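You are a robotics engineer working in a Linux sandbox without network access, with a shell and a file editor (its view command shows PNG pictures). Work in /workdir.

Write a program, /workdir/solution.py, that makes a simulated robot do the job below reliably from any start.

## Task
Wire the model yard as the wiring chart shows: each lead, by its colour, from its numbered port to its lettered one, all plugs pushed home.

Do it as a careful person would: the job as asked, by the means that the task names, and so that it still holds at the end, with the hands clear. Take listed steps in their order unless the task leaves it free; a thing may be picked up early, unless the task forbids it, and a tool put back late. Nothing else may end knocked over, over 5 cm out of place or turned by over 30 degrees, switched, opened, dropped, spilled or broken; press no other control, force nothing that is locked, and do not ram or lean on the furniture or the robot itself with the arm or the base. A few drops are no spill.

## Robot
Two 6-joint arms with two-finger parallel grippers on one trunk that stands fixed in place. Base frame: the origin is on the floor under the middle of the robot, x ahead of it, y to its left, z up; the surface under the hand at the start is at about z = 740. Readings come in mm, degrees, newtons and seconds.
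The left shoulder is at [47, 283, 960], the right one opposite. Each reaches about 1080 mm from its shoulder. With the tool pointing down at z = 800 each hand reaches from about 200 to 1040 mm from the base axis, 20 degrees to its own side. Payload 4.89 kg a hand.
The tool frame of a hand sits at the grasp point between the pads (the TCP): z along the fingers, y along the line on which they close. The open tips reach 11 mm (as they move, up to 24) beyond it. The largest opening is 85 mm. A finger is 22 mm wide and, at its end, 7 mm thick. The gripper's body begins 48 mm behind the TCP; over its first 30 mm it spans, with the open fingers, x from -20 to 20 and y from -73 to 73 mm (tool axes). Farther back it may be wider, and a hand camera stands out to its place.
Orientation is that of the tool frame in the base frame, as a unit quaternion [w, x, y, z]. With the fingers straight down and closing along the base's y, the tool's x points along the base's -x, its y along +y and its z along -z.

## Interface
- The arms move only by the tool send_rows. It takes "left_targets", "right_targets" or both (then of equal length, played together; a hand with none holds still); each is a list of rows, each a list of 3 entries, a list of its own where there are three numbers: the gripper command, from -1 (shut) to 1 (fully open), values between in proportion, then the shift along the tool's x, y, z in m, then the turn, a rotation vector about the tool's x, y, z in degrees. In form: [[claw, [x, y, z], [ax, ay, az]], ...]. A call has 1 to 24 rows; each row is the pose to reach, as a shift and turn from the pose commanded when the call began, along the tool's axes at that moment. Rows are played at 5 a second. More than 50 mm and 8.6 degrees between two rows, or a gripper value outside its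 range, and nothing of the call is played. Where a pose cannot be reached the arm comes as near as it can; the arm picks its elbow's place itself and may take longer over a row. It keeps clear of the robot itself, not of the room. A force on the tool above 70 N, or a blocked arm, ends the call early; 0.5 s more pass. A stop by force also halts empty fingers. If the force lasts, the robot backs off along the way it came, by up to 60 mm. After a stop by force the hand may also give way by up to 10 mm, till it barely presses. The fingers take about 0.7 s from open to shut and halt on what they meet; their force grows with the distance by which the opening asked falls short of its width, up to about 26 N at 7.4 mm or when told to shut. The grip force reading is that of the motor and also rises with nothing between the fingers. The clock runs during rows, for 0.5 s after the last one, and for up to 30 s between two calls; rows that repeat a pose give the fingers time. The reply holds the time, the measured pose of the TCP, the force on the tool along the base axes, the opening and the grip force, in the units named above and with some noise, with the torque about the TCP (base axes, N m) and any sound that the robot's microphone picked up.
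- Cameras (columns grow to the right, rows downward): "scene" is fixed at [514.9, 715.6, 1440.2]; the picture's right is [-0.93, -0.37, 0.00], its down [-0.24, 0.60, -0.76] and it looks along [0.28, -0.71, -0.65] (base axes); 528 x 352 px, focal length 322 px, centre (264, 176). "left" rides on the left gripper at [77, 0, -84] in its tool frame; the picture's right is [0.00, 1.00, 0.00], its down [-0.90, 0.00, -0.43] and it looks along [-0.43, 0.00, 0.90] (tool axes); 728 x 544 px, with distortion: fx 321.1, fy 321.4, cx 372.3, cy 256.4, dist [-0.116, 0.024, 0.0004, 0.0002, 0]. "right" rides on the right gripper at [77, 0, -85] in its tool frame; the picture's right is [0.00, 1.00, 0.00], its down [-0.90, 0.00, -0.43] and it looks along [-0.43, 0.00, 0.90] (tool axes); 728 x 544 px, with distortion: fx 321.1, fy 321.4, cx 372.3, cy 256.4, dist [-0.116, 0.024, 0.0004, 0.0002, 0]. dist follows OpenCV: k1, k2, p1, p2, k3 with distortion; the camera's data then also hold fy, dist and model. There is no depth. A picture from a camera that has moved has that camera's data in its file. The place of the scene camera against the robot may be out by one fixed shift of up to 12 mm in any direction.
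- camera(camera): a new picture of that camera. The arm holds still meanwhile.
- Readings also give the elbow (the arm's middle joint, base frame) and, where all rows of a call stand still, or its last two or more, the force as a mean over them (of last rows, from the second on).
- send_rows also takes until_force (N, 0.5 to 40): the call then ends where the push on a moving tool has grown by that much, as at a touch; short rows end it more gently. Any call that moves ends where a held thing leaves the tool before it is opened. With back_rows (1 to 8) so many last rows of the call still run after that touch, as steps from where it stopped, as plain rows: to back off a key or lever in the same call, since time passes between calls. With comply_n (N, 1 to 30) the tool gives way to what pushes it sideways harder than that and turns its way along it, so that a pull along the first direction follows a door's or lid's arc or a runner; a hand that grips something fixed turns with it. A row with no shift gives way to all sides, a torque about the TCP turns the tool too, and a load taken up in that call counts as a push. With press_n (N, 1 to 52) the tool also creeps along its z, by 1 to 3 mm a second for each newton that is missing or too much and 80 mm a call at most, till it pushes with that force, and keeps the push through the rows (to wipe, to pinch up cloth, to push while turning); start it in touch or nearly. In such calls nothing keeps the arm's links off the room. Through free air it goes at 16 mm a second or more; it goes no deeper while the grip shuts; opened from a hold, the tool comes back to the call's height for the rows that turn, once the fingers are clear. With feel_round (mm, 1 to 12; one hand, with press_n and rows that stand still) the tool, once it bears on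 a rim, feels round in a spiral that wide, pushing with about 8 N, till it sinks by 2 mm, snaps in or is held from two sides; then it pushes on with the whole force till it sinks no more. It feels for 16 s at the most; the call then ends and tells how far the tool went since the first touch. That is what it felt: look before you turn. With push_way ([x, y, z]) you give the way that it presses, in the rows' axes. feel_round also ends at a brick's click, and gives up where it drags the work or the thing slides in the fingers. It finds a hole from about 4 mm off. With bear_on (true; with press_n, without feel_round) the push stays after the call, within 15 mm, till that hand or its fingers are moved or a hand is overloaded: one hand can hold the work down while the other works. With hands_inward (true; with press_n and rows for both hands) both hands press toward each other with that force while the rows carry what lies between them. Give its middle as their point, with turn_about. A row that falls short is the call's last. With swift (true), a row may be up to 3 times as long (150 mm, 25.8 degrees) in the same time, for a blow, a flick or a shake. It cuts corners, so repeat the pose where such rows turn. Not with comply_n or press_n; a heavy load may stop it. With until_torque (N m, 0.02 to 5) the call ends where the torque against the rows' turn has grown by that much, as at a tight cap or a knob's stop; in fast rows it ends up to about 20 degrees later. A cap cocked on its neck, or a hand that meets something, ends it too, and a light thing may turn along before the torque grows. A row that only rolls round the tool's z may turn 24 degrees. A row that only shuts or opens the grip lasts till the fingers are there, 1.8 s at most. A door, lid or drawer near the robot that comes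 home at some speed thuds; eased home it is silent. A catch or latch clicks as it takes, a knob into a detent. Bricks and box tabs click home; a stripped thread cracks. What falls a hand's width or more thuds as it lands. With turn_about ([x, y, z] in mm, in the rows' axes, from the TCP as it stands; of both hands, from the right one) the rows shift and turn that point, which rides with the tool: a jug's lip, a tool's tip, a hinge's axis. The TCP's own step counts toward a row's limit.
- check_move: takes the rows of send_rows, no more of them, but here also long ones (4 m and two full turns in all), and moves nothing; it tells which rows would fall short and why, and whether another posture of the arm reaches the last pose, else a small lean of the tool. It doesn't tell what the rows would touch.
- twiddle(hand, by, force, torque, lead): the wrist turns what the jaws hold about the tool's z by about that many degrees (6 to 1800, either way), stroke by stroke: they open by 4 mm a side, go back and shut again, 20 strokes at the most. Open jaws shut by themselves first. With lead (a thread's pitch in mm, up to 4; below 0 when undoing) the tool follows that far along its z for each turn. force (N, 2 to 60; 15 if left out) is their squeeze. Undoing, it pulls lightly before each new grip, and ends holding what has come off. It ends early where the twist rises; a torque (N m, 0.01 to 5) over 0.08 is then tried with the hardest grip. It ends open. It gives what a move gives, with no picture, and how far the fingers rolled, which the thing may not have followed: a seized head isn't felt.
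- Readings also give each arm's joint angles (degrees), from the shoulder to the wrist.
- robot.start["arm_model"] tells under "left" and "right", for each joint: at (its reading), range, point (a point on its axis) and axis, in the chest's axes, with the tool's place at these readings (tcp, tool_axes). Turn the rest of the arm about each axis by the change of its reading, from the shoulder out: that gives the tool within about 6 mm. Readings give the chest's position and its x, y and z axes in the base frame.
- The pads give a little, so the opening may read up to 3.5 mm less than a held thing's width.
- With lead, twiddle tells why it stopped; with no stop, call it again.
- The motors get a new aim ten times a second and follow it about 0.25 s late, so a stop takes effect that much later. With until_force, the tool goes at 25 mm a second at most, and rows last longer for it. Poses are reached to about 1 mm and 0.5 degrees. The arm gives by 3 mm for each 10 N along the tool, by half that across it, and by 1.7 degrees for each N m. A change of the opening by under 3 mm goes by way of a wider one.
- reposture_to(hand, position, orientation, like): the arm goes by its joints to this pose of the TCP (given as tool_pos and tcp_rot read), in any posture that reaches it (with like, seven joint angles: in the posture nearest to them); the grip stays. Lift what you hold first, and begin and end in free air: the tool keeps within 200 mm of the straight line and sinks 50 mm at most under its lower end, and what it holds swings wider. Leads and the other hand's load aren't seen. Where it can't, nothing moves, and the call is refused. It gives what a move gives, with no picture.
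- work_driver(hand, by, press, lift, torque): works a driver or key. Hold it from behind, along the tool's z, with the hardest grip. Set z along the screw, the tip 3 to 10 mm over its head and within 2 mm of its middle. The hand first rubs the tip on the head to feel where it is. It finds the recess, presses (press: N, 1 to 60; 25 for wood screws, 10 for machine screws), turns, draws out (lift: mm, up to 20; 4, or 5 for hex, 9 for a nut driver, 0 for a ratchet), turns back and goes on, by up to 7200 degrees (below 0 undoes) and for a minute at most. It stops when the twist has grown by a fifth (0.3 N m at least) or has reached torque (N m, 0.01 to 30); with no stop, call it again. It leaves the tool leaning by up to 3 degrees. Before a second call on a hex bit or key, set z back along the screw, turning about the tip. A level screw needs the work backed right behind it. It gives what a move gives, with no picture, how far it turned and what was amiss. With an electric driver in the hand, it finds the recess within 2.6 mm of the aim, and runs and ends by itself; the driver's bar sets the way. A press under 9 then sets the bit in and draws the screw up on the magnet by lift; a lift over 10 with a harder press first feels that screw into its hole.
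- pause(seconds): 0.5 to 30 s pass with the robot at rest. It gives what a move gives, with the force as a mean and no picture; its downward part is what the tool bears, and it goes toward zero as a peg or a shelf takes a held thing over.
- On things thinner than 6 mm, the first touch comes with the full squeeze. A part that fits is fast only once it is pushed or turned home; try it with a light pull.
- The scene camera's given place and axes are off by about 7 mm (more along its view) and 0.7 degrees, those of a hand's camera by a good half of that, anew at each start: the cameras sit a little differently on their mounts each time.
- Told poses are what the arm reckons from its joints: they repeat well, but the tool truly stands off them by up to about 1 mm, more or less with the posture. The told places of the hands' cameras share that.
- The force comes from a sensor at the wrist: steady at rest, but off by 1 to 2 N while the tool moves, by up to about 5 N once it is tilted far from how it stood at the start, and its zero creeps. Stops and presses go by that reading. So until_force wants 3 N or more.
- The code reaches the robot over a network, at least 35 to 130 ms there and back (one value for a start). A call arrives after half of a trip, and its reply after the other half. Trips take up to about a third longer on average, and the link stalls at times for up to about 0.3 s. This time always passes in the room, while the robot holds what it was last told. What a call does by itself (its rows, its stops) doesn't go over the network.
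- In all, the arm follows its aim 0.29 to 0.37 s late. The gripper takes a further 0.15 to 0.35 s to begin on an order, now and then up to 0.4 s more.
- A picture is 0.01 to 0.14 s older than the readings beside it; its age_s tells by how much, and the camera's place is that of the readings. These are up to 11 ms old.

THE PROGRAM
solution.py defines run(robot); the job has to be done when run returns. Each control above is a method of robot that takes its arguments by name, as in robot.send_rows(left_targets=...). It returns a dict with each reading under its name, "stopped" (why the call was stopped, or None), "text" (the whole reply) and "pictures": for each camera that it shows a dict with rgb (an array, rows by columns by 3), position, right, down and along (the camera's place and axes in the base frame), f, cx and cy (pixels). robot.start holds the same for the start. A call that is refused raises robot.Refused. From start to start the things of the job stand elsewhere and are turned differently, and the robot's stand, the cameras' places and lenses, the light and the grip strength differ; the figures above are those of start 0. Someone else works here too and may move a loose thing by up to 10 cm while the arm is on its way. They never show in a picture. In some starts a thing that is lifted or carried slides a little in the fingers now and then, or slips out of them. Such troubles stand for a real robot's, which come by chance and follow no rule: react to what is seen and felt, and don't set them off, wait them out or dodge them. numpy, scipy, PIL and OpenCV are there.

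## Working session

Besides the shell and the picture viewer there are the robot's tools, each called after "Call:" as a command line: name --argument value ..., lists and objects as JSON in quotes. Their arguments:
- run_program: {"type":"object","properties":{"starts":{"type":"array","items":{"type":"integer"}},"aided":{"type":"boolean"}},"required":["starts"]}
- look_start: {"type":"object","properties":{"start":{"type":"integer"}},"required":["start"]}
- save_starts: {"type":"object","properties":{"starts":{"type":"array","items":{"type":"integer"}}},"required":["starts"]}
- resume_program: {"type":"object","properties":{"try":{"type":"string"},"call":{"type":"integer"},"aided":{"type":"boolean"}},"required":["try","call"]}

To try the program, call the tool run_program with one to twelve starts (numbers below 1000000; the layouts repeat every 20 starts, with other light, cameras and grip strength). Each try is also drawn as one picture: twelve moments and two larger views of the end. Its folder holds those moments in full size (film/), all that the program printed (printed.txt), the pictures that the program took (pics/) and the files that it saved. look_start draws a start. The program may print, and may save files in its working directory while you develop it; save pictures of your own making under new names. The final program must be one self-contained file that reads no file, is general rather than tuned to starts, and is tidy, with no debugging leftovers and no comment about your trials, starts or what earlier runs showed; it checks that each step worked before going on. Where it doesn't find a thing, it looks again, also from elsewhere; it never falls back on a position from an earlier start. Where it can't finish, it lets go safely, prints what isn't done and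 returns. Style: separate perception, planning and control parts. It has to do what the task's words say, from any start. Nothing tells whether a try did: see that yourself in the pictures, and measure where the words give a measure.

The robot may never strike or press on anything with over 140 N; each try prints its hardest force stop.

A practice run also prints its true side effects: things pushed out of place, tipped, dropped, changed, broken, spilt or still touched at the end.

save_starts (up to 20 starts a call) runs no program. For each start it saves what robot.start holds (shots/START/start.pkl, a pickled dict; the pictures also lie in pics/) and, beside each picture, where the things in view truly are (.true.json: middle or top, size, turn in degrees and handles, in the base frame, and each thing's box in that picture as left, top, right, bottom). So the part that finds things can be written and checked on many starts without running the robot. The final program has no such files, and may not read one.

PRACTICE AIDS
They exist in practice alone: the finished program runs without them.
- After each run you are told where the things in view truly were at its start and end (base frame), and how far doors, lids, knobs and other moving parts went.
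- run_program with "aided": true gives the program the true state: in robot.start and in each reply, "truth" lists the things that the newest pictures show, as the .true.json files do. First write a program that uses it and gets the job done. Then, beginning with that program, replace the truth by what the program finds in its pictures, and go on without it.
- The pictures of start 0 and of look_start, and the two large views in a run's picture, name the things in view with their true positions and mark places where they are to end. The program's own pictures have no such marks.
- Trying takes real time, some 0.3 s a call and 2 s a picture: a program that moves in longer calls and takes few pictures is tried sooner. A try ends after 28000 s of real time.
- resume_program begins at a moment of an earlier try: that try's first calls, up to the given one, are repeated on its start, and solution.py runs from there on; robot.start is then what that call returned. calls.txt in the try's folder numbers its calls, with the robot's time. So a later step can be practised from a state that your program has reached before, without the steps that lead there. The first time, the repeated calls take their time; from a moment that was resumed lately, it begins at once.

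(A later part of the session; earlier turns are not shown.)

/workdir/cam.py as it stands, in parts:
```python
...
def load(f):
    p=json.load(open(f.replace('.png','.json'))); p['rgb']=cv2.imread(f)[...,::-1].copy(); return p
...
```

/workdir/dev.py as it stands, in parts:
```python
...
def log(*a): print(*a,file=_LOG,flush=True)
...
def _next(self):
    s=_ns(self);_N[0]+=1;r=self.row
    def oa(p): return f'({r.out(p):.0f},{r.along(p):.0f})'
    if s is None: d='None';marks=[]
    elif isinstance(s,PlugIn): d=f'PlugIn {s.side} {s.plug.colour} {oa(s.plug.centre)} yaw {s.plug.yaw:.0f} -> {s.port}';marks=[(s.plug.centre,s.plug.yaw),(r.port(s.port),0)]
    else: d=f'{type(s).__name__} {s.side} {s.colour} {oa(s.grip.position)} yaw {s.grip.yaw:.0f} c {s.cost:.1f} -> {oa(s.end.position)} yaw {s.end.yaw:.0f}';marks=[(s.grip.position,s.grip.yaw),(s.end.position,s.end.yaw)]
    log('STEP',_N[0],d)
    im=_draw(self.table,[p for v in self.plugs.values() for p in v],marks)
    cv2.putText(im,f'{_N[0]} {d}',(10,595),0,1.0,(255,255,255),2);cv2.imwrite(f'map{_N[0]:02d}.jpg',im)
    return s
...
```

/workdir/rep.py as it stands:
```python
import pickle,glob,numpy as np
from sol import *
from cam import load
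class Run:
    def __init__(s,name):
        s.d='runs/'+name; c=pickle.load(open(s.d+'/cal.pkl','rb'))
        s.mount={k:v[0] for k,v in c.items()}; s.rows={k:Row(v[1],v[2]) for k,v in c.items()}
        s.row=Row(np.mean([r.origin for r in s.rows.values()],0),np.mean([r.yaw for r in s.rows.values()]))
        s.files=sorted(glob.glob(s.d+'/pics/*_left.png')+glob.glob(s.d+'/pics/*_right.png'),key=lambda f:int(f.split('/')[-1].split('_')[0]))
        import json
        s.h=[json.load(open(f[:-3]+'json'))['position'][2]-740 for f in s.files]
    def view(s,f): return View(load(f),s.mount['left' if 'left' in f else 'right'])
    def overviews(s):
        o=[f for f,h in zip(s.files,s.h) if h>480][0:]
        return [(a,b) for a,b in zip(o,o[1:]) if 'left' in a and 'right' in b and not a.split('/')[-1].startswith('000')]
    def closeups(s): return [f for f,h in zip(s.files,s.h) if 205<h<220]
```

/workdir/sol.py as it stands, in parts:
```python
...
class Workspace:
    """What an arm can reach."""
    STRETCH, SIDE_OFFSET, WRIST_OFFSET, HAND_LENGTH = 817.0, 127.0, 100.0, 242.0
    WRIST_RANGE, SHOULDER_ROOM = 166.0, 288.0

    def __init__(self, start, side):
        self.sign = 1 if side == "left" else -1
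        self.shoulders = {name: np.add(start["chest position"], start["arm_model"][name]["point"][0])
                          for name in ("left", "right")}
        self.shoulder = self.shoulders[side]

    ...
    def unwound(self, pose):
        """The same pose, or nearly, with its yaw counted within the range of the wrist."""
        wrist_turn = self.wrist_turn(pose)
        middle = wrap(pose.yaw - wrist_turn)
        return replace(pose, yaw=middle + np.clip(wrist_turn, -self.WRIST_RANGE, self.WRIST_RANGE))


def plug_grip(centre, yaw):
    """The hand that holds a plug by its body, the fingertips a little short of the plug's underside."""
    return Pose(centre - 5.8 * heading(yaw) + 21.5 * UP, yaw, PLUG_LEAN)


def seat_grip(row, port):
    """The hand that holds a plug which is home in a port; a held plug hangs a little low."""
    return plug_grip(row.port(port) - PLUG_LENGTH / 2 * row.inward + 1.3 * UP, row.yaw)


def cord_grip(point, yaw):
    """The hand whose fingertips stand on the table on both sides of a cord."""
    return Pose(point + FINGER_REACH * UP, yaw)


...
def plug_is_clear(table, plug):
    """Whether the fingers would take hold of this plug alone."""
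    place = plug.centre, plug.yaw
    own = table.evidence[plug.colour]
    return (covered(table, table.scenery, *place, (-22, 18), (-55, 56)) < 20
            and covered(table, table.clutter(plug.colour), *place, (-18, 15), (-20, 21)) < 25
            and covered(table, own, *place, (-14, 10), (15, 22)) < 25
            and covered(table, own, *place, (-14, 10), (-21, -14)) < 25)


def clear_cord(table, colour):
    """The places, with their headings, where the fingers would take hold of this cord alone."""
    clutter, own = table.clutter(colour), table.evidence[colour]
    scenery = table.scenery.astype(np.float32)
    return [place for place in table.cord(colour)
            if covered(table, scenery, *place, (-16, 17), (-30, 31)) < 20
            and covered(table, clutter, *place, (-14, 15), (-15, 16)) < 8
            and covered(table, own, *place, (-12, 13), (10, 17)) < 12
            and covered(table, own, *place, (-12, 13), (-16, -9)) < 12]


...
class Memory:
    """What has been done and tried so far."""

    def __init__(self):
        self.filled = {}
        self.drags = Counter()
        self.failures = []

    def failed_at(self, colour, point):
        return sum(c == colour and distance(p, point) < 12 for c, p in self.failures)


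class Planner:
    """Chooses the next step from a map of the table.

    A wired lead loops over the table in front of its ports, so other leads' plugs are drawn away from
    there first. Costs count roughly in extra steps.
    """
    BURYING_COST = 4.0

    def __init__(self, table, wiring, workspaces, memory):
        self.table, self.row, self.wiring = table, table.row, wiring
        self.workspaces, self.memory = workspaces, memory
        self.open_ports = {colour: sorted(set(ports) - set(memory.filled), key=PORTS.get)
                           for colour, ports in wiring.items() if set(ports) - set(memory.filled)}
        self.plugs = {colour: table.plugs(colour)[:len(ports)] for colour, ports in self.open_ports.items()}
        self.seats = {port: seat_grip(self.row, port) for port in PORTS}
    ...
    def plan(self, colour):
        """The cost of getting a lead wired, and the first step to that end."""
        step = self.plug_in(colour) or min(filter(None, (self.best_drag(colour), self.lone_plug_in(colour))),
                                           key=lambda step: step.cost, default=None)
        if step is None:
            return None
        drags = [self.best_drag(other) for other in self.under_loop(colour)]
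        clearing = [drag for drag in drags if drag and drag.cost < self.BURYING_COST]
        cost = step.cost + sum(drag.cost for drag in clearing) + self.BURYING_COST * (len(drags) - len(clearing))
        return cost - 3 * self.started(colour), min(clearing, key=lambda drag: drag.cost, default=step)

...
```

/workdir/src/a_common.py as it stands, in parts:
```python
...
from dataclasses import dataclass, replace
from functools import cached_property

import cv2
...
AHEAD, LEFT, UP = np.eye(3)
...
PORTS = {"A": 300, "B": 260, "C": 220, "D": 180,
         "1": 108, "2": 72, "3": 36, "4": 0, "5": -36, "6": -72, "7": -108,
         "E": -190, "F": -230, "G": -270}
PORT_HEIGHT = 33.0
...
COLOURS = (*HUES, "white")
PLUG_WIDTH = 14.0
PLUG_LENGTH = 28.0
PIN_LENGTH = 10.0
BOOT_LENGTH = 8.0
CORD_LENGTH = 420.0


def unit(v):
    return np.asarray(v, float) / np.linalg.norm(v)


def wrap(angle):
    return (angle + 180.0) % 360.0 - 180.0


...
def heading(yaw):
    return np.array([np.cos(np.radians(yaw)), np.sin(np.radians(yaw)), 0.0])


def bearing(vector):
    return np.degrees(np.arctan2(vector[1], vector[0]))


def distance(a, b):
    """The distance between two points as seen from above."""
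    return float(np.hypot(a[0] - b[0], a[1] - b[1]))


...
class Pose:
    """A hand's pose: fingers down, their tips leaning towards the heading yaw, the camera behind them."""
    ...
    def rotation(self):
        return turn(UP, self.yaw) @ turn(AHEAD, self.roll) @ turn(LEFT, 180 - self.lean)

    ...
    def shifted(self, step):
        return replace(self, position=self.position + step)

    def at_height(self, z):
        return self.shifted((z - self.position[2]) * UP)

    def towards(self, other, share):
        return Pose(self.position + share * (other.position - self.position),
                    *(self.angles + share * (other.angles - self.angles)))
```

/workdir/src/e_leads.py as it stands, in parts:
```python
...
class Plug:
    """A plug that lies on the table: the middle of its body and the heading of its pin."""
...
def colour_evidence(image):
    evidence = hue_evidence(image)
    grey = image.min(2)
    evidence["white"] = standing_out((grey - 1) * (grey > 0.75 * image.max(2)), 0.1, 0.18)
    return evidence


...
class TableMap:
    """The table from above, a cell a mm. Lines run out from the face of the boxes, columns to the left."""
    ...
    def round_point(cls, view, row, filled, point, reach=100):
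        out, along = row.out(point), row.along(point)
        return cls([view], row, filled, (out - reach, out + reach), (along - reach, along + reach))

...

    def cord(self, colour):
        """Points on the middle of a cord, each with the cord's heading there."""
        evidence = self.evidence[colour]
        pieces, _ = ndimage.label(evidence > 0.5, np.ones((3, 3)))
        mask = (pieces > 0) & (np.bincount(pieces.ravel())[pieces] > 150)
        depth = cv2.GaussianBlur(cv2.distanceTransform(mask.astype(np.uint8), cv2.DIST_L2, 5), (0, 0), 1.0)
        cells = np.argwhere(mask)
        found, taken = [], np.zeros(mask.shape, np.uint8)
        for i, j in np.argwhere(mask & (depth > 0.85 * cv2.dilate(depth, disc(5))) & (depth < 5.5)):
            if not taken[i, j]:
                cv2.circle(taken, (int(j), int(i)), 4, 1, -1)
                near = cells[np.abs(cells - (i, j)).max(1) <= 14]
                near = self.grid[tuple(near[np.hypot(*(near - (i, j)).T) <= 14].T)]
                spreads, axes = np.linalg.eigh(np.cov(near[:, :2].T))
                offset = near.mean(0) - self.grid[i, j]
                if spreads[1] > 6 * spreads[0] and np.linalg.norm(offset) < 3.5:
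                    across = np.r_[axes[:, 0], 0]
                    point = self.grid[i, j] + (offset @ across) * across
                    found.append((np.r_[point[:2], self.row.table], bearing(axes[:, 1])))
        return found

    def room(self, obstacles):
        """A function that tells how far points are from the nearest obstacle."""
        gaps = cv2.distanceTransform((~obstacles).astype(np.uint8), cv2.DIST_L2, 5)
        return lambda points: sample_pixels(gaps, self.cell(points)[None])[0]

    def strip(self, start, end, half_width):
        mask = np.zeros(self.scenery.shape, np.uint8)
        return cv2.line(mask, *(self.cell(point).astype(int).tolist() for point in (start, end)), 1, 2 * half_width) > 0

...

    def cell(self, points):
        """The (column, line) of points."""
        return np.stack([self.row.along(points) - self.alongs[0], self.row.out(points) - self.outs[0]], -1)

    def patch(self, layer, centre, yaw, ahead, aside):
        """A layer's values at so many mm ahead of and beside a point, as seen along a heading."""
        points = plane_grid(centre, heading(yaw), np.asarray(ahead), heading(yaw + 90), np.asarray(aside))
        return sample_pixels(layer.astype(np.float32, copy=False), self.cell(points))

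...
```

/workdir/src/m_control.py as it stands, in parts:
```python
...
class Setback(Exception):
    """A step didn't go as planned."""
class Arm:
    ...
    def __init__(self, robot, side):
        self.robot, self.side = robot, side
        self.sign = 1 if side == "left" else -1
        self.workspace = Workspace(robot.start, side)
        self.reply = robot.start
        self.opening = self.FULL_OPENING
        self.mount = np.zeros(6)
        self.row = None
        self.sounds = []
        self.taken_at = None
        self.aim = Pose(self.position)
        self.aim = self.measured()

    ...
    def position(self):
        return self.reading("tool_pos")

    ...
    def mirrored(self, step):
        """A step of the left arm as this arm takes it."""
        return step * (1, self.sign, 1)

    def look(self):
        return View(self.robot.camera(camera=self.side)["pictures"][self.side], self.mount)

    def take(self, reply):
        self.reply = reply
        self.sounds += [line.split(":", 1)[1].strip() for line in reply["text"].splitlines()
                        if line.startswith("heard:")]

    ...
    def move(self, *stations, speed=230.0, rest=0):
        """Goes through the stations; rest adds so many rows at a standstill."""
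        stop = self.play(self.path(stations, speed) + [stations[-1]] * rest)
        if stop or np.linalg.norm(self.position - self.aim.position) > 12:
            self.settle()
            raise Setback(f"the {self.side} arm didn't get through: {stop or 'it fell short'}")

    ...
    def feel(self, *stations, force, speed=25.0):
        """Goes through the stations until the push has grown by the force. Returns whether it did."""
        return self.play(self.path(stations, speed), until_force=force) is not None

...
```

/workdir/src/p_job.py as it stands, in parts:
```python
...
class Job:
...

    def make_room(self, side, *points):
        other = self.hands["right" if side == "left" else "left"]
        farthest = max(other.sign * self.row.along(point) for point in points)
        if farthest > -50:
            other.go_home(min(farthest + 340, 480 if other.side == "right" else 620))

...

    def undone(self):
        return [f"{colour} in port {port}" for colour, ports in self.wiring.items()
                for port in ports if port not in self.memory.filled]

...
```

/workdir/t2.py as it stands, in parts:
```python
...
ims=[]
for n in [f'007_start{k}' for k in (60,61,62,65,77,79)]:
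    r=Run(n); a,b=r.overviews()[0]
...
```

View /workdir/v/a.png

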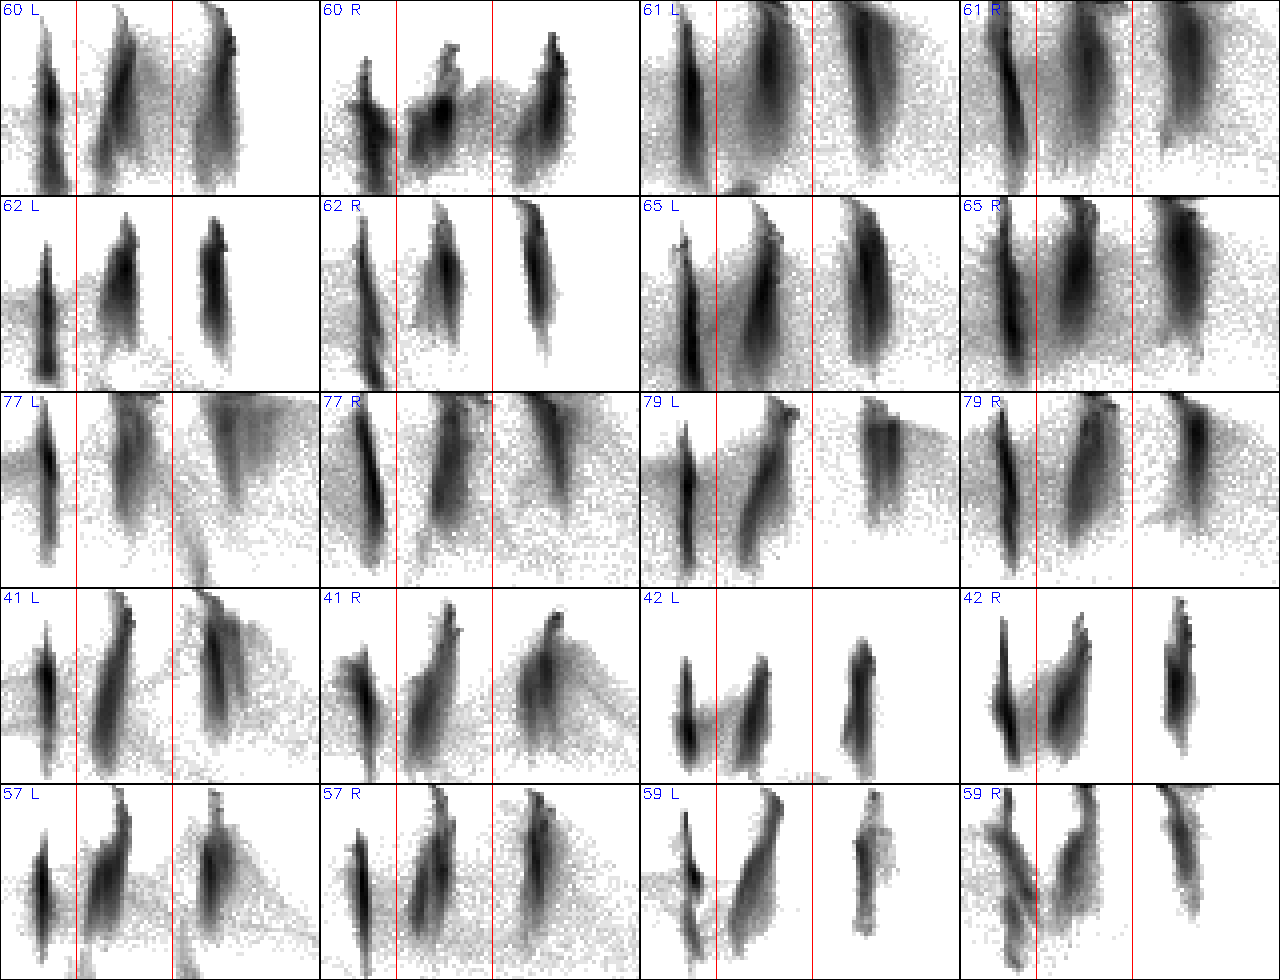

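View /workdir/v/b.png

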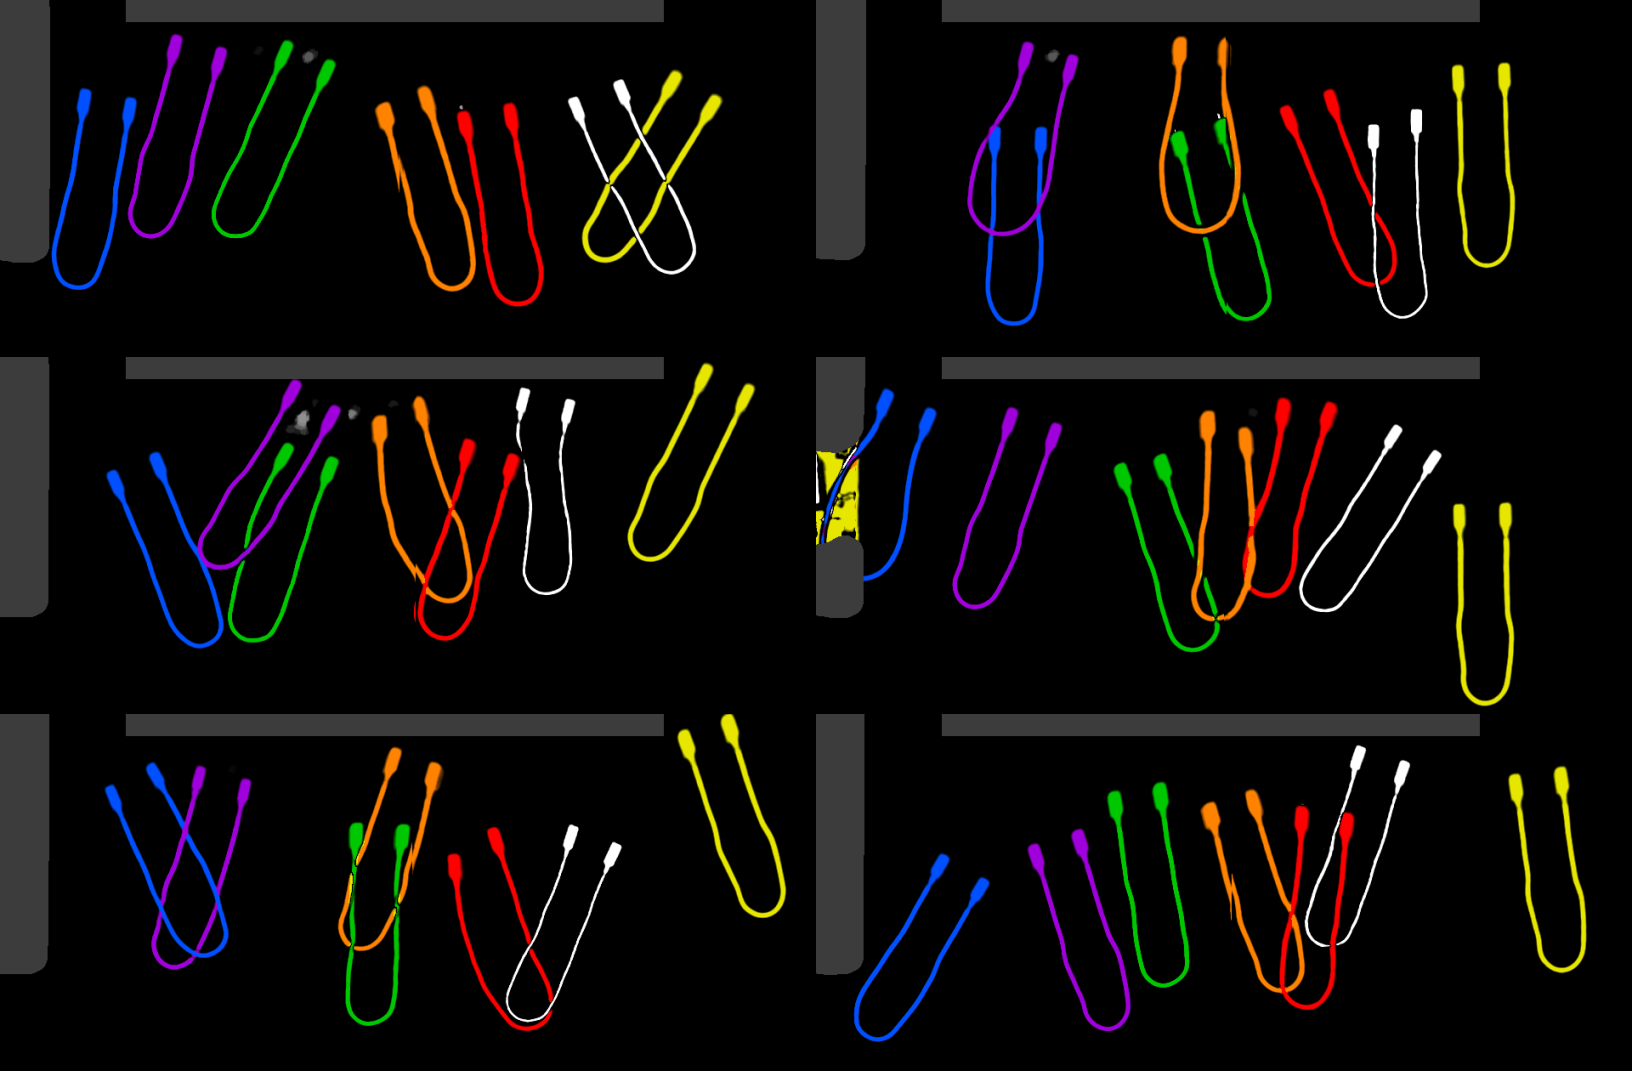

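```bash
cd /workdir && cp -r src old/src_drags && python - <<'E'
p='src/e_leads.py'; s=open(p).read()
s=s.replace("(grey > 0.75 * image.max(2)), 0.1, 0.18)","(grey > 0.6 * image.max(2)), 0.17, 0.27)")
a=s.index('    def cord(self'); b=s.index('        depth = cv2.GaussianBlur(cv2.distanceTransform(mask')
s=s[:a]+'''    def pieces(self, colour):
        """The pieces in which a lead shows, numbered; whatever lies across it cuts it up."""
        pieces, _ = ndimage.label(self.evidence[colour] > 0.5, np.ones((3, 3)))
        return pieces * (np.bincount(pieces.ravel())[pieces] > 140)

    def cuts(self, colour):
        return max(len(np.unique(self.pieces(colour))) - 2, 0)

    def points(self, colour):
        """A sample of the places that a lead covers."""
        return self.grid[::4, ::4][self.pieces(colour)[::4, ::4] > 0]

    def cord(self, colour):
        """Points on the middle of a cord, each with the cord's heading there."""
        mask = self.pieces(colour) > 0
'''+s[b:]
a=s.index('    def strip('); b=s.index('    def cell(')
s=s[:a]+s[b:]
open(p,'w').write(s)
E
cat > src/h_plan.py <<'E'
# ======================================================================================
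# Planning
# ======================================================================================

FINGER_REACH = 23.7    # how far the nearly shut fingertips reach beyond the tool's centre point
PLUG_LEAN = 10.0
CARRY_HEIGHT = 100.0   # of a hand that carries a plug over the table and the wired leads
HANG = 470.0           # the height of a hand at which the lead that it holds by a plug just touches the table
HEADROOM = 45.0        # how much higher a hanging lead is carried
LANE_LENGTH = 430.0    # from plug to plug of a lead that is laid out straight
LOOP_REACH = 235.0     # how far from the boxes a wired lead may lie


class Workspace:
    """What an arm can reach."""
    STRETCH, SIDE_OFFSET, WRIST_OFFSET, HAND_LENGTH = 817.0, 127.0, 100.0, 242.0
    WRIST_RANGE, SHOULDER_ROOM = 166.0, 288.0

    def __init__(self, start, side):
        self.sign = 1 if side == "left" else -1
        self.shoulders = {name: np.add(start["chest position"], start["arm_model"][name]["point"][0])
                          for name in ("left", "right")}
        self.shoulder = self.shoulders[side]

    def wrist(self, pose):
        return pose.position - self.HAND_LENGTH * pose.rotation[:, 2]

    def slack(self, pose):
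        """How much of the arm's length is left over."""
        arm = self.wrist(pose) - self.shoulder
        ahead = np.sqrt(max(arm[0] ** 2 + arm[1] ** 2 - self.SIDE_OFFSET ** 2, 0))
        return self.STRETCH - np.hypot(ahead - self.WRIST_OFFSET, arm[2])

    def middle_yaw(self, pose):
        """The yaw that the hand has in this place with the wrist in the middle of its range."""
        arm = self.wrist(pose) - self.shoulder
        return bearing(arm) + self.sign * np.degrees(np.arcsin(min(self.SIDE_OFFSET / np.hypot(*arm[:2]), 1)))

    def reaches(self, *poses):
        return all(self.slack(pose) > 22 and abs(pose.yaw - self.middle_yaw(pose)) < self.WRIST_RANGE + 5
                   and all(distance(self.wrist(pose), s) > self.SHOULDER_ROOM for s in self.shoulders.values())
                   for pose in poses)

    def eased(self, pose):
        """The pose with its yaw cut to the range of the wrist."""
        middle = self.middle_yaw(pose)
        return replace(pose, yaw=np.clip(pose.yaw, middle - self.WRIST_RANGE, middle + self.WRIST_RANGE))

    def unwound(self, pose):
        """The same pose, or nearly, with its yaw counted within the range of the wrist."""
        middle = self.middle_yaw(pose)
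        return self.eased(replace(pose, yaw=middle + wrap(pose.yaw - middle)))

    def nearest(self, pose):
        """The pose, drawn in as far as is needed to reach it."""
        handy = replace(pose, position=np.r_[self.shoulder[:2] + (420, -120 * self.sign), pose.position[2]])
        return next((p for p in (self.eased(pose.towards(handy, share)) for share in np.linspace(0, 1, 21))
                     if self.reaches(p)), handy)


def plug_grip(centre, yaw):
    """The hand that holds a plug by its body, the fingertips a little short of the plug's underside."""
    return Pose(centre - 5.8 * heading(yaw) + 21.5 * UP, yaw, PLUG_LEAN)


def seat_grip(row, port):
    """The hand that holds a plug which is home in a port; a held plug hangs a little low."""
    return plug_grip(row.port(port) - PLUG_LENGTH / 2 * row.inward + 1.3 * UP, row.yaw)


def port_approach(row, port):
    return seat_grip(row, port).shifted(-31 * row.inward).at_height(row.table + CARRY_HEIGHT)


def cord_grip(point, yaw):
    """The hand whose fingertips stand on the table on both sides of a cord."""
    return Pose(point + FINGER_REACH * UP, yaw)


def close_look(grip):
    """The hand whose camera looks nearly straight down on what is to be gripped."""
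    return Pose(grip.position + 33 * heading(grip.yaw) + 102 * UP, grip.yaw)


def laying(touchdown, end):
    """Stations that lower a hanging lead and lay it out, nearly taut all the while, behind the hand."""
    drop, run = (touchdown.position - end.position) * UP, (end.position - touchdown.position) * (1, 1, 0)
    return [touchdown.shifted(HEADROOM * UP)] + [
        replace(touchdown.towards(end, 1 - np.cos(a)), position=touchdown.position + np.sin(a) * run + (np.cos(a) - 1) * drop)
        for a in np.radians(np.arange(0, 91, 15))]


def covered(table, layer, centre, yaw, ahead, aside):
    return table.patch(layer, centre, yaw, np.arange(*ahead), np.arange(*aside)).sum()


def plug_is_clear(table, plug):
    """Whether the fingers would take hold of this plug alone."""
    place = plug.centre, plug.yaw
    own = table.evidence[plug.colour]
    return (covered(table, table.scenery, *place, (-22, 18), (-55, 56)) < 20
            and covered(table, table.clutter(plug.colour), *place, (-18, 15), (-20, 21)) < 25
            and covered(table, own, *place, (-14, 10), (15, 22)) < 25
            and covered(table, own, *place, (-14, 10), (-21, -14)) < 25)


def clear_cord(table, colour):
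    """The places, with their headings, where the fingers would take hold of this cord alone."""
    clutter, own = table.clutter(colour), table.evidence[colour]
    scenery = table.scenery.astype(np.float32)
    return [place for place in table.cord(colour)
            if covered(table, scenery, *place, (-16, 17), (-30, 31)) < 20
            and covered(table, clutter, *place, (-14, 15), (-15, 16)) < 8
            and covered(table, own, *place, (-12, 13), (10, 17)) < 12
            and covered(table, own, *place, (-12, 13), (-16, -9)) < 12]


@dataclass
class Step:
    """Take a lead by a plug or by its cord, lift it, and bring it to a port or lay it down elsewhere."""
    side: str
    colour: str
    plug: Plug | None
    grip: Pose
    lift: list[Pose]
    lay: list[Pose]
    port: str | None
    cost: float


class Memory:
    """What has been done and tried so far."""

    def __init__(self):
        self.filled = {}
        self.moves = Counter()
        self.failures = []

    def failed_at(self, colour, point):
        return sum(c == colour and distance(p, point) < 14 for c, p in self.failures)


class Planner:
    """Chooses the next step from a map of the table.

    Leads that slide over each other get tangled, so each is lifted clear by one plug, the uppermost first.
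    A wired lead loops over the table in front of its ports; the loose leads that lie there are first parked
    in lanes at the back. Costs count roughly in extra steps.
    """
    BURYING_COST = 5.0

    def __init__(self, table, wiring, workspaces, memory):
        self.table, self.row, self.wiring = table, table.row, wiring
        self.workspaces, self.memory = workspaces, memory
        self.open_ports = {colour: sorted(set(ports) - set(memory.filled), key=PORTS.get)
                           for colour, ports in wiring.items() if set(ports) - set(memory.filled)}
        self.plugs = {colour: table.plugs(colour)[:len(ports)] for colour, ports in self.open_ports.items()}
        self.free_plugs = {colour: [plug for plug in plugs if plug_is_clear(table, plug)
                                    and memory.failed_at(colour, plug.centre) < 2]
                           for colour, plugs in self.plugs.items()}
        self.points = {colour: table.points(colour) for colour in self.open_ports}
        self.burial = {colour: 0.6 * min(table.cuts(colour), 3) for colour in self.open_ports}
        self.parkings = {}

    def next_step(self):
        plans = [plan for plan in map(self.plan, self.open_ports) if plan]
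        return min(plans, key=lambda plan: plan[0])[1] if plans else None

    def plan(self, colour):
        """The cost of getting a lead wired, and the first step to that end."""
        if self.started(colour):
            step = self.last_plug(colour) or self.freeing(colour)
            return step and (step.cost - 5, step)
        plan = self.first_plug(colour)
        if plan:
            return plan
        step = self.parking(colour) or self.freeing(colour)
        return step and (step.cost + 1.5, step)

    def started(self, colour):
        return len(self.open_ports[colour]) == 1

    def on_table(self, out, along):
        """The middle of a plug that lies there."""
        return self.row.point(out, along, PLUG_WIDTH / 2)

    def with_arm(self, colour, plug, grip, peel, lay, port, cost):
        """The step with the arm that reaches all of it best, if any does."""
        steps = []
        for side, workspace in self.workspaces.items():
            start = workspace.unwound(grip)
            poses = [start, close_look(start), *lay] + ([seat_grip(self.row, port)] if port else [])
            if workspace.reaches(*poses):
                lift = [workspace.nearest(replace(start, position=point)) for point in peel]
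                step = Step(side, colour, plug, start, [start.shifted(45 * UP), *lift], lay, port, cost)
                steps.append((min(map(workspace.slack, poses)), step))
        return max(steps, key=lambda choice: choice[0])[1] if steps else None

    def flight(self, plug, landing, end, port, cost):
        """The step that peels a lead off the table by a plug and sets its other plug down on the landing."""
        points = self.points[plug.colour]
        middle = points.mean(0) if len(points) else plug.centre
        tail = next((other.centre for other in self.plugs[plug.colour] if other is not plug), middle)
        peel = [np.r_[point[:2], self.row.table + height]
                for point, height in ((middle, HANG / 2), (tail, HANG - 20), (tail, HANG + HEADROOM))]
        touchdown = Pose(np.r_[landing[:2], self.row.table + HANG], bearing(end.position - landing), PLUG_LEAN)
        return self.with_arm(plug.colour, plug, plug_grip(plug.centre, plug.yaw), peel, laying(touchdown, end), port, cost)

    def wrong_way(self, plug, to_left):
        """The cost of making this plug a lead's left or right end, against the bend that its cord has kept."""
        others = [other for other in self.plugs[plug.colour] if other is not plug]
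        if not others or not len(self.points[plug.colour]):
            return 0.5
        bulge = np.cross(others[0].centre - plug.centre, self.points[plug.colour].mean(0) - plug.centre)[2]
        return 0.0 if (bulge < 0) == to_left else 2.0

    # -- wiring

    def reaches_port(self, plug, port):
        grip = plug_grip(plug.centre, plug.yaw)
        return any(w.reaches(grip, close_look(grip), seat_grip(self.row, port)) for w in self.workspaces.values())

    def last_plug(self, colour):
        port, = self.open_ports[colour]
        for plug in self.free_plugs[colour]:
            return self.with_arm(colour, plug, plug_grip(plug.centre, plug.yaw),
                                 [np.r_[plug.centre[:2], self.row.table + CARRY_HEIGHT]],
                                 [port_approach(self.row, port)], port, 0.0)
        return None

    def first_plug(self, colour):
        """The cheapest way to start on a lead: its cost, and the step itself or one that clears the way."""
        fixed = [other for other in COLOURS if other not in self.open_ports or self.started(other)]
        room = self.table.room(np.max([self.table.scenery] + [self.table.pieces(other) > 0 for other in fixed], axis=0))
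        options = []
        for plug, (port, other_port) in product(self.free_plugs[colour], permutations(self.open_ports[colour])):
            way = np.sign(PORTS[other_port] - PORTS[port])
            for reach, angle in product((340, 375, 410), (15, 25, 35, 45, 55)):
                tail = Plug(colour, self.on_table(0, PORTS[port]) + reach * heading(self.row.yaw + way * (180 - angle)),
                            self.row.yaw + way * (180 - angle), 1.0)
                if self.reaches_port(tail, other_port):
                    clearing = [self.parking(other) for other in self.in_the_way(colour, port, tail.centre)]
                    cost = (self.burial[colour] + self.wrong_way(plug, way < 0) + abs(angle - 40) / 100
                            + (410 - reach) / 400 + np.interp(room([tail.centre])[0], (30, 75), (3, 0))
                            + sum(min(step.cost, self.BURYING_COST) if step else self.BURYING_COST for step in clearing))
                    options.append((cost, plug, tail.centre, port, clearing))
        for cost, plug, landing, port, clearing in sorted(options, key=lambda option: option[0]):
            step = self.flight(plug, landing, port_approach(self.row, port), port, cost)
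            if step:
                worthwhile = [other for other in clearing if other and other.cost < self.BURYING_COST]
                return cost, min(worthwhile, key=lambda other: other.cost, default=step)
        return None

    def in_the_way(self, colour, port, landing):
        """The other loose leads that this one would come to lie on."""
        corners = [self.row.port(name) for name in self.wiring[colour]]
        corners += [self.row.point(LOOP_REACH - 20, PORTS[port]), *(landing + 30 * heading(a) for a in range(0, 360, 90))]
        outline = cv2.convexHull(np.array(corners, np.float32)[:, :2].copy())
        return [other for other, points in self.points.items() if other != colour and not self.started(other)
                and sum(cv2.pointPolygonTest(outline, point, True) > -20 for point in points[::3, :2].tolist()) > 1]

    # -- making room

    def parking(self, colour):
        """The step that lays a loose lead out in a lane at the back of the table."""
        if colour not in self.parkings:
            room = self.table.room(self.table.clutter(colour) > 0.5)
            options = []
            for plug, way, out, along in product(self.free_plugs[colour], (1, -1), range(455, 270, -15), range(-240, 241, 30)):
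                landing, head = (self.on_table(out, along + side * way * LANE_LENGTH / 2) for side in (-1, 1))
                lane = np.linspace(landing, head, 15) - np.outer(np.interp(range(15), (0, 7, 14), (0, 35, 0)), self.row.inward)
                cost = (1 + 1.5 * self.memory.moves[colour] + self.burial[colour] + self.wrong_way(plug, way > 0) / 2
                        + np.interp(room([landing, head]), (25, 60), (1.5, 0)).sum() + 2 * np.mean(room(lane) < 25)
                        + (455 - out) / 150 + abs(along) / 600)
                options.append((cost, plug, landing, plug_grip(head + 20 * UP, self.row.yaw + 90 * way)))
            steps = (self.flight(plug, landing, end, None, cost) for cost, plug, landing, end in
                     sorted(options, key=lambda option: option[0]) if self.can_start_from(colour, landing, end.position))
            self.parkings[colour] = next(filter(None, steps), None)
        return self.parkings[colour]

    def can_start_from(self, colour, *ends):
        """Whether the arm on the side of a lead's ports reaches that end of a lane."""
        side = "left" if sum(PORTS[port] for port in self.wiring[colour]) > 0 else "right"
        workspace = self.workspaces[side]
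        grip = plug_grip(max(ends, key=lambda end: workspace.sign * self.row.along(end)), self.row.yaw + 90 * workspace.sign)
        return workspace.reaches(grip, close_look(grip))

    def freeing(self, colour):
        """The step that takes a lead by its cord and lays a plug down where the fingers can get at it."""
        places = [place for place in clear_cord(self.table, colour) if not self.memory.failed_at(colour, place[0])]
        if not places:
            return None
        sockets = [self.row.port(port) for port in self.wiring[colour] if port in self.memory.filled]
        holds = []
        for plug in self.plugs[colour]:
            behind = [(point, yaw) for point, yaw in places if 45 < distance(point, plug.centre) < 170
                      and abs(wrap(bearing(plug.centre - point) - plug.yaw)) < 50]
            if behind:
                point, yaw = min(behind, key=lambda place: abs(distance(place[0], plug.centre) - 65))
                anchor = next(iter(sockets + [other.centre for other in self.plugs[colour] if other is not plug]),
                              self.points[colour].mean(0))
                holds.append((2.0, point, yaw, plug.centre, anchor))
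        anchor = next(iter(sockets), self.on_table(0, self.row.along(self.points[colour].mean(0))))
        point, yaw = max(places, key=lambda place: distance(place[0], anchor))
        holds.append((4.0, point, yaw, point + 150 * unit((point - anchor) * (1, 1, 0)), anchor))

        room = self.table.room(self.table.clutter(colour) > 0.5)
        options = []
        for (cost, point, yaw, tip, anchor), out, along in product(holds, range(250, 441, 25), range(-350, 351, 25)):
            landing, length = self.on_table(out, along), distance(point, tip)
            if length + 130 < distance(landing, anchor) < 390:
                yaw += 180 * (heading(yaw) @ (tip - point) > 0)
                inward = bearing(anchor - landing)
                head = landing + (length + 10) * heading(inward)
                cost += (1.5 * self.memory.moves[colour] + np.interp(room([landing, head]), (25, 70), (2, 0)).sum()
                         + abs(wrap(inward - yaw)) / 200 + distance(point, head) / 500 + length / 200)
                options.append((cost, point, yaw, landing, head, inward, length))
        for (cost, point, yaw, landing, head, inward, length), flip in product(sorted(options, key=lambda o: o[0]), (0, 180)):
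            height = self.row.table + FINGER_REACH + length + PLUG_LENGTH / 2
            lay = laying(Pose(np.r_[landing[:2], height], wrap(inward + flip)),
                         cord_grip(np.r_[head[:2], self.row.table + 12], wrap(inward + flip)))
            step = self.with_arm(colour, None, cord_grip(point, yaw + flip), [np.r_[point[:2], height + HEADROOM]], lay, None, cost)
            if step and abs(step.grip.yaw - lay[0].yaw) <= 180:
                return step
        return None
E
cat > src/n_skills.py <<'E'
class Hand(Arm):
    """What an arm does with plugs and cords."""
    PLUG_OPENING, CORD_OPENING = 26.0, 18.0

    def over(self, pose, height):
        return pose.at_height(self.row.table + height)

    def go_home(self, along=270.0, sidestep=np.zeros(3)):
        """Rises, opens and goes to where the camera overlooks this side of the table."""
        if self.aim.position[2] < self.row.table + 120:
            self.move(self.over(self.aim, 130))
        home = Pose(self.row.point(280, self.sign * along, 460) + self.mirrored(sidestep), self.row.yaw)
        if self.opening < self.FULL_OPENING or np.linalg.norm(home.position - self.aim.position) > 5:
            self.opening = self.FULL_OPENING
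            self.move(home, rest=1)

    def look_at_ports(self, sidestep):
        self.move(Pose(self.row.point(10, self.sign * 150, 200) + self.mirrored(sidestep), self.row.yaw), rest=2)
        return TableMap([self.look()], self.row, outs=(0, 150), alongs=(-340, 340), height=PORT_HEIGHT + 3)

    def look_closely(self, grip, filled):
        self.move(self.workspace.eased(close_look(grip)), rest=2)
        return TableMap.round_point(self.look(), self.row, filled, grip.position)

    def pick_plug(self, expected, planned, filled):
        self.opening = self.PLUG_OPENING
        table = self.look_closely(planned, filled)
        plug = min(table.plugs(expected.colour), key=lambda p: distance(p.centre, expected.centre), default=None)
        if plug is None or distance(plug.centre, expected.centre) > 20 or abs(wrap(plug.yaw - expected.yaw)) > 25:
            raise Setback(f"the {expected.colour} plug is not where it was")
        if not plug_is_clear(table, plug):
            raise Setback(f"the {plug.colour} plug is hemmed in")
        grip = self.workspace.eased(plug_grip(plug.centre, planned.yaw + wrap(plug.yaw - planned.yaw)))
        self.place(grip.shifted(50 * UP), grip.shifted(16 * UP))
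        if self.feel(grip, force=8):
            raise Setback(f"the fingers met something beside the {plug.colour} plug")
        self.grip(0)
        if abs(self.width - PLUG_WIDTH) > 1.2:
            raise Setback(f"the fingers closed to {self.width} mm on the {plug.colour} plug")

    def pick_cord(self, colour, planned, filled):
        self.opening = self.CORD_OPENING
        table = self.look_closely(planned, filled)
        place = min(clear_cord(table, colour), key=lambda p: distance(p[0], planned.position), default=None)
        if place is None or distance(place[0], planned.position) > 20:
            raise Setback(f"the {colour} cord can't be taken where it was")
        grip = self.workspace.eased(cord_grip(place[0], planned.yaw + wrap(2 * (place[1] - planned.yaw)) / 2))
        self.place(grip.shifted(40 * UP), grip.shifted(8 * UP))
        self.feel(grip.shifted(-4 * UP), force=4, speed=10)
        self.move(self.aim.at_height(self.position[2] + 0.7))
        self.grip(0)
        if not 0.7 < self.width < 5.5:
            raise Setback(f"the fingers closed to {self.width} mm on the {colour} cord")

    def carry(self, lift, lay):
        """Lifts what is held and brings it over to where it is to be laid, lets it swing out and lays it."""
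        self.move(*lift, speed=140)
        self.move(lay[0], speed=150, rest=4 if lay[1:] else 0)
        if lay[1:]:
            self.move(*lay[1:], speed=140)

    def push_home(self, port):
        """Brings the held plug down to a port and pushes it in until it snaps."""
        inward = self.row.inward
        seat = seat_grip(self.row, port)
        ready = seat.shifted(-16 * inward)
        self.place(port_approach(self.row, port), ready.shifted(15 * UP), ready, speed=120)
        for rise in (0, 3, -3, 6, -6, 9):
            if rise:
                self.place(ready.at_height(self.aim.position[2]), ready.shifted(rise * UP), speed=40)
            if abs(self.width - PLUG_WIDTH) > 2:
                raise Setback(f"the plug for port {port} has slipped")
            snaps = self.sounds.count("snap")
            for depth in (6, 12):
                blocked = self.feel(seat.shifted(depth * inward + rise * UP), force=20, speed=15)
                if self.sounds.count("snap") > snaps:
                    return
                if blocked:
                    break
        self.move(self.aim.shifted(-25 * inward), speed=40)
        raise Setback(f"the plug doesn't go into port {port}")

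    def set_down(self):
        """Lowers what is held until it, or the fingertips, meet the table."""
        self.feel(self.over(self.aim, FINGER_REACH + 4), force=5)

    def let_go(self):
        self.grip(min(self.width + 12, self.PLUG_OPENING - 2))
        self.move(self.aim.shifted(60 * UP - 10 * heading(self.aim.yaw)), speed=120)

    def back_out(self, resting):
        """After a setback: lays what is still held down in a resting pose, and lets go."""
        try:
            if self.opening == 0 and self.width > 0.7 and self.position[2] > self.row.table + 40:
                self.move(self.over(self.aim, max(CARRY_HEIGHT, self.position[2] - self.row.table)),
                          self.over(resting, CARRY_HEIGHT), resting.shifted(20 * UP), speed=140)
                self.set_down()
        finally:
            self.grip(self.PLUG_OPENING)
E
python - <<'E'
p='src/a_common.py'; s=open(p).read()
s=s.replace("from functools import cached_property","from functools import cached_property\nfrom itertools import permutations, product")
s=s.replace("CORD_LENGTH = 420.0\n","").replace("PIN_LENGTH = 10.0\n","")
open(p,'w').write(s)
p='src/m_control.py'; s=open(p).read()
s=s.replace("        self.taken_at = None\n","")
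s=s.replace('''        self.sounds += [line.split(":", 1)[1].strip() for line in reply["text"].splitlines()
                        if line.startswith("heard:")]''','''        for line in reply["text"].splitlines():
            if line.startswith("heard:"):
                self.sounds += line.replace(",", " ").split()[1:]''')
open(p,'w').write(s)
p='src/e_leads.py'; s=open(p).read()
s=s.replace("self.cell(points)[None])[0]","self.cell(np.asarray(points))[None])[0]")
open(p,'w').write(s)
p='src/p_job.py'; s=open(p).read()
a=s.index('    def make_room'); b=s.index('    def undone')
s=s[:a]+'''    def make_room(self, step):
        other = self.hands["right" if step.side == "left" else "left"]
        farthest = max(other.sign * self.row.along(pose.position) for pose in (step.grip, *step.lift, *step.lay))
        if farthest > -70:
            other.go_home(min(farthest + 360, 480 if other.side == "right" else 620))

    def carry_out(self, step):
        hand, memory = self.hands[step.side], self.memory
        try:
            self.make_room(step)
            if step.plug:
                hand.pick_plug(step.plug, step.grip, memory.filled)
            else:
                hand.pick_cord(step.colour, step.grip, memory.filled)
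            hand.carry(step.lift, step.lay)
            if step.port:
                hand.push_home(step.port)
                memory.filled[step.port] = step.colour
                memory.moves[step.colour] = 0
            else:
                hand.set_down()
                memory.moves[step.colour] += 1
            hand.let_go()
        except Setback as setback:
            print(setback)
            memory.failures.append((step.colour, step.grip.position))
            if step.port not in memory.filled:
                hand.back_out(step.resting)

'''+s[b:]
open(p,'w').write(s)
p='src/h_plan.py'; s=open(p).read()
s=s.replace('''    port: str | None
    cost: float
''','''    port: str | None
    cost: float

    @property
    def resting(self):
        """Where the lead is put down if the step fails on the way."""
        if len(self.lay) == 1:
            return self.grip
        end = self.lay[-1].at_height(self.grip.position[2])
        return end.shifted(-LOOP_REACH * heading(end.yaw)) if self.port else end
''')
open(p,'w').write(s)

s=open('dev.py').read()
a=s.index("    if s is None: d="); b=s.index("    log('STEP'")
s=s[:a]+'''    if s is None: d='None';marks=[]
    else:
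        d=f'{s.side[0].upper()} {s.colour} {"plug" if s.plug else "CORD"} {oa(s.grip.position)} y{s.grip.yaw:.0f} c{s.cost:.1f} -> '+(f'{oa(s.lay[0].position)} ' if s.lay[1:] else '')+(s.port or oa(s.lay[-1].position))
        marks=[(p.position,p.yaw) for p in (s.grip,s.lay[0],s.lay[-1])]
'''+s[b:]
open('dev.py','w').write(s)
E
cat > t.py <<'E'
from rep import *
import time,sys
st=pickle.load(open('shots/0/start.pkl','rb'))
W={s:Workspace(st,s) for s in('left','right')}
wiring={'red': ('1', 'B'), 'orange': ('7', 'G'), 'yellow': ('3', 'D'), 'green': ('4', 'C'), 'blue': ('2', 'A'), 'purple': ('6', 'E'), 'white': ('5', 'F')}
def desc(s,r):
    oa=lambda p:f'({r.out(p):.0f},{r.along(p):.0f})'
    return s and f'{s.side[0].upper()} {s.colour} {"plug" if s.plug else "CORD"} {oa(s.grip.position)} y{s.grip.yaw:.0f} c{s.cost:.1f} -> '+(f'{oa(s.lay[0].position)} ' if s.lay[1:] else '')+(s.port or oa(s.lay[-1].position))
if __name__=='__main__':
  for n in [f'007_start{k}' for k in (60,61,62,65,77,79)]:
    r=Run(n); a,b=r.overviews()[0]; t0=time.time()
    m=TableMap([r.view(a),r.view(b)],r.row)
    p=Planner(m,wiring,W,Memory()); s=p.next_step()
    print(n,r.row.origin.round(),desc(s,r.row),round(time.time()-t0,1))
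    for c in COLOURS:
        q=p.plan(c); print('   ',c,len(p.free_plugs[c]),m.cuts(c),q and round(float(q[0]),1),q and desc(q[1],r.row),'|',desc(p.parking(c),r.row))
E
sh build.sh; python t.py
```

```text
007_start60 [790.  -0. 773.] L green plug (70,98) y-24 c1.0 -> (455,215) (455,-209) 3.6
    red 2 0 2.0 L green plug (70,98) y-24 c1.0 -> (455,215) (455,-209) | R red plug (132,-69) y12 c1.0 -> (455,-215) (455,209)
    orange 2 0 6.0 R red plug (132,-69) y12 c1.0 -> (455,-215) (455,209) | R orange plug (122,25) y14 c1.0 -> (455,-215) (455,209)
    yellow 2 2 3.2 R orange plug (122,25) y14 c1.0 -> (455,-215) (455,209) | R yellow plug (83,-308) y-30 c2.2 -> (455,-215) (455,209)
    green 2 0 2.0 R orange plug (122,25) y14 c1.0 -> (455,-215) (455,209) | L green plug (70,98) y-24 c1.0 -> (455,215) (455,-209)
    blue 1 0 2.0 L green plug (70,98) y-24 c1.0 -> (455,215) (455,-209) | L blue plug (116,328) y-10 c1.0 -> (455,215) (455,-209)
    purple 2 0 2.5 L purple plug (56,223) y-14 c1.0 -> (455,215) (455,-209) | L purple plug (56,223) y-14 c1.0 -> (455,215) (455,-209)
    white 2 3 5.4 R red plug (132,-69) y12 c1.0 -> (455,-215) (455,209) | R white plug (113,-201) y20 c2.8 -> (455,-215) (455,209)
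007_start61 [740.   1. 773.] L red plug (105,-129) y20 c2.2 -> (455,185) (455,-239) 3.2
    red 2 2 7.3 L purple plug (50,234) y-14 c1.1 -> (455,-185) (455,239) | L red plug (105,-129) y20 c2.2 -> (455,185) (455,-239)
    orange 2 0 4.4 R yellow plug (75,-330) y2 c1.1 -> (455,185) (455,-239) | R orange plug (45,52) y-2 c1.1 -> (455,-185) (455,239)
    yellow 2 0 7.1 R orange plug (45,52) y-2 c1.1 -> (455,-185) (455,239) | R yellow plug (75,-330) y2 c1.1 -> (455,185) (455,-239)
    green 0 2 4.7 L green CORD (214,36) y-167 c3.2 -> (375,125) (307,90) | None
    blue 0 2 4.8 L blue CORD (188,270) y-2 c3.3 -> (325,100) (266,155) | None
    purple 2 0 3.5 R white plug (147,-176) y2 c1.1 -> (455,-185) (455,239) | L purple plug (50,234) y-14 c1.1 -> (455,-185) (455,239)
    white 2 0 2.5 L red plug (105,-129) y20 c2.2 -> (455,185) (455,-239) | R white plug (147,-176) y2 c1.1 -> (455,-185) (455,239)
007_start62 [890. -99. 774.] R red plug (97,-69) y-12 c1.0 -> (455,-215) (455,209) 3.6
    red 1 0 2.5 R red plug (97,-69) y-12 c1.0 -> (455,-215) (455,209) | R red plug (97,-69) y-12 c1.0 -> (455,-215) (455,209)
    orange 2 2 5.5 R red plug (97,-69) y-12 c1.0 -> (455,-215) (455,209) | R orange plug (70,33) y2 c2.2 -> (455,-215) (455,209)
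    yellow 1 0 2.5 R yellow plug (31,-395) y-24 c1.0 -> (455,215) (455,-209) | R yellow plug (31,-395) y-24 c1.0 -> (455,215) (455,-209)
    green 2 1 3.1 L green plug (117,94) y-20 c1.6 -> (455,215) (455,-209) | L green plug (117,94) y-20 c1.6 -> (455,215) (455,-209)
    blue 2 0 6.6 L green plug (117,94) y-20 c1.6 -> (455,215) (455,-209) | L blue plug (112,291) y22 c1.0 -> (455,215) (455,-209)
    purple 1 0 4.8 L purple CORD (106,120) y146 c3.3 -> (350,50) (279,69) | None
    white 2 2 4.5 R red plug (97,-69) y-12 c1.0 -> (455,-215) (455,209) | R white plug (37,-135) y-10 c2.2 -> (455,-215) (455,209)
007_start65 [839.  -0. 773.] R yellow plug (174,-277) y4 c1.0 -> (455,-215) (455,209) 3.5
    red 2 1 3.1 R red plug (50,-69) y-8 c1.6 -> (455,-215) (455,209) | R red plug (50,-69) y-8 c1.6 -> (455,-215) (455,209)
    orange 2 2 5.5 R yellow plug (174,-277) y4 c1.0 -> (455,-215) (455,209) | R orange plug (65,19) y2 c2.2 -> (455,-215) (455,209)
    yellow 2 0 2.5 R yellow plug (174,-277) y4 c1.0 -> (455,-215) (455,209) | R yellow plug (174,-277) y4 c1.0 -> (455,-215) (455,209)
    green 2 2 4.5 L purple plug (78,202) y-18 c1.0 -> (455,215) (455,-209) | L green plug (115,70) y18 c2.2 -> (455,215) (455,-209)
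    blue 1 1 3.9 L purple plug (78,202) y-18 c1.0 -> (455,215) (455,-209) | L blue plug (60,351) y-20 c1.6 -> (455,215) (455,-209)
    purple 2 0 2.5 L purple plug (78,202) y-18 c1.0 -> (455,215) (455,-209) | L purple plug (78,202) y-18 c1.0 -> (455,215) (455,-209)
    white 2 1 2.6 R red plug (50,-69) y-8 c1.6 -> (455,-215) (455,209) | R white plug (79,-196) y-28 c1.6 -> (455,-215) (455,209)
007_start77 [790.   0. 773.] L purple plug (77,193) y-12 c2.8 -> (455,215) (455,-209) 3.1
    red 2 2 5.7 L blue plug (57,294) y30 c1.6 -> (455,215) (455,-209) | R red plug (166,-56) y6 c2.2 -> (455,-215) (455,209)
    orange 1 3 5.7 R white plug (131,-190) y-16 c1.6 -> (455,-215) (455,209) | L orange plug (58,-29) y-12 c2.8 -> (455,215) (455,-209)
    yellow 2 0 10.7 L orange plug (58,-29) y-12 c2.8 -> (455,215) (455,-209) | R yellow plug (20,-330) y18 c1.0 -> (455,-215) (455,209)
    green 0 1 5.1 L green CORD (256,13) y-179 c3.6 -> (375,250) (266,144) | None
    blue 2 1 3.6 L purple plug (77,193) y-12 c2.8 -> (455,215) (455,-209) | L blue plug (57,294) y30 c1.6 -> (455,215) (455,-209)
    purple 2 3 4.3 L purple plug (77,193) y-12 c2.8 -> (455,215) (455,-209) | L purple plug (77,193) y-12 c2.8 -> (455,215) (455,-209)
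    white 2 1 5.7 R red plug (166,-56) y6 c2.2 -> (455,-215) (455,209) | R white plug (131,-190) y-16 c1.6 -> (455,-215) (455,209)
007_start79 [740.  51. 773.] L purple plug (153,219) y18 c1.0 -> (455,-215) (455,209) 3.1
    red 1 0 2.2 L purple plug (153,219) y18 c1.0 -> (455,-215) (455,209) | R red plug (110,-92) y-2 c1.2 -> (440,-245) (440,179)
    orange 2 2 4.2 R red plug (110,-92) y-2 c1.2 -> (440,-245) (440,179) | R orange plug (106,13) y16 c2.2 -> (455,-215) (455,209)
    yellow 2 0 2.5 L purple plug (153,219) y18 c1.0 -> (455,-215) (455,209) | R yellow plug (64,-399) y8 c1.1 -> (455,125) (455,-299)
    green 2 0 3.2 L purple plug (153,219) y18 c1.0 -> (455,-215) (455,209) | L green plug (82,73) y8 c1.1 -> (455,125) (455,-299)
    blue 2 0 2.2 L purple plug (153,219) y18 c1.0 -> (455,-215) (455,209) | L blue plug (192,290) y-30 c1.1 -> (455,125) (455,-299)
    purple 2 0 5.3 R red plug (110,-92) y-2 c1.2 -> (440,-245) (440,179) | L purple plug (153,219) y18 c1.0 -> (455,-215) (455,209)
    white 1 1 4.0 R red plug (110,-92) y-2 c1.2 -> (440,-245) (440,179) | L white plug (55,-208) y-16 c1.8 -> (440,155) (440,-269)
```

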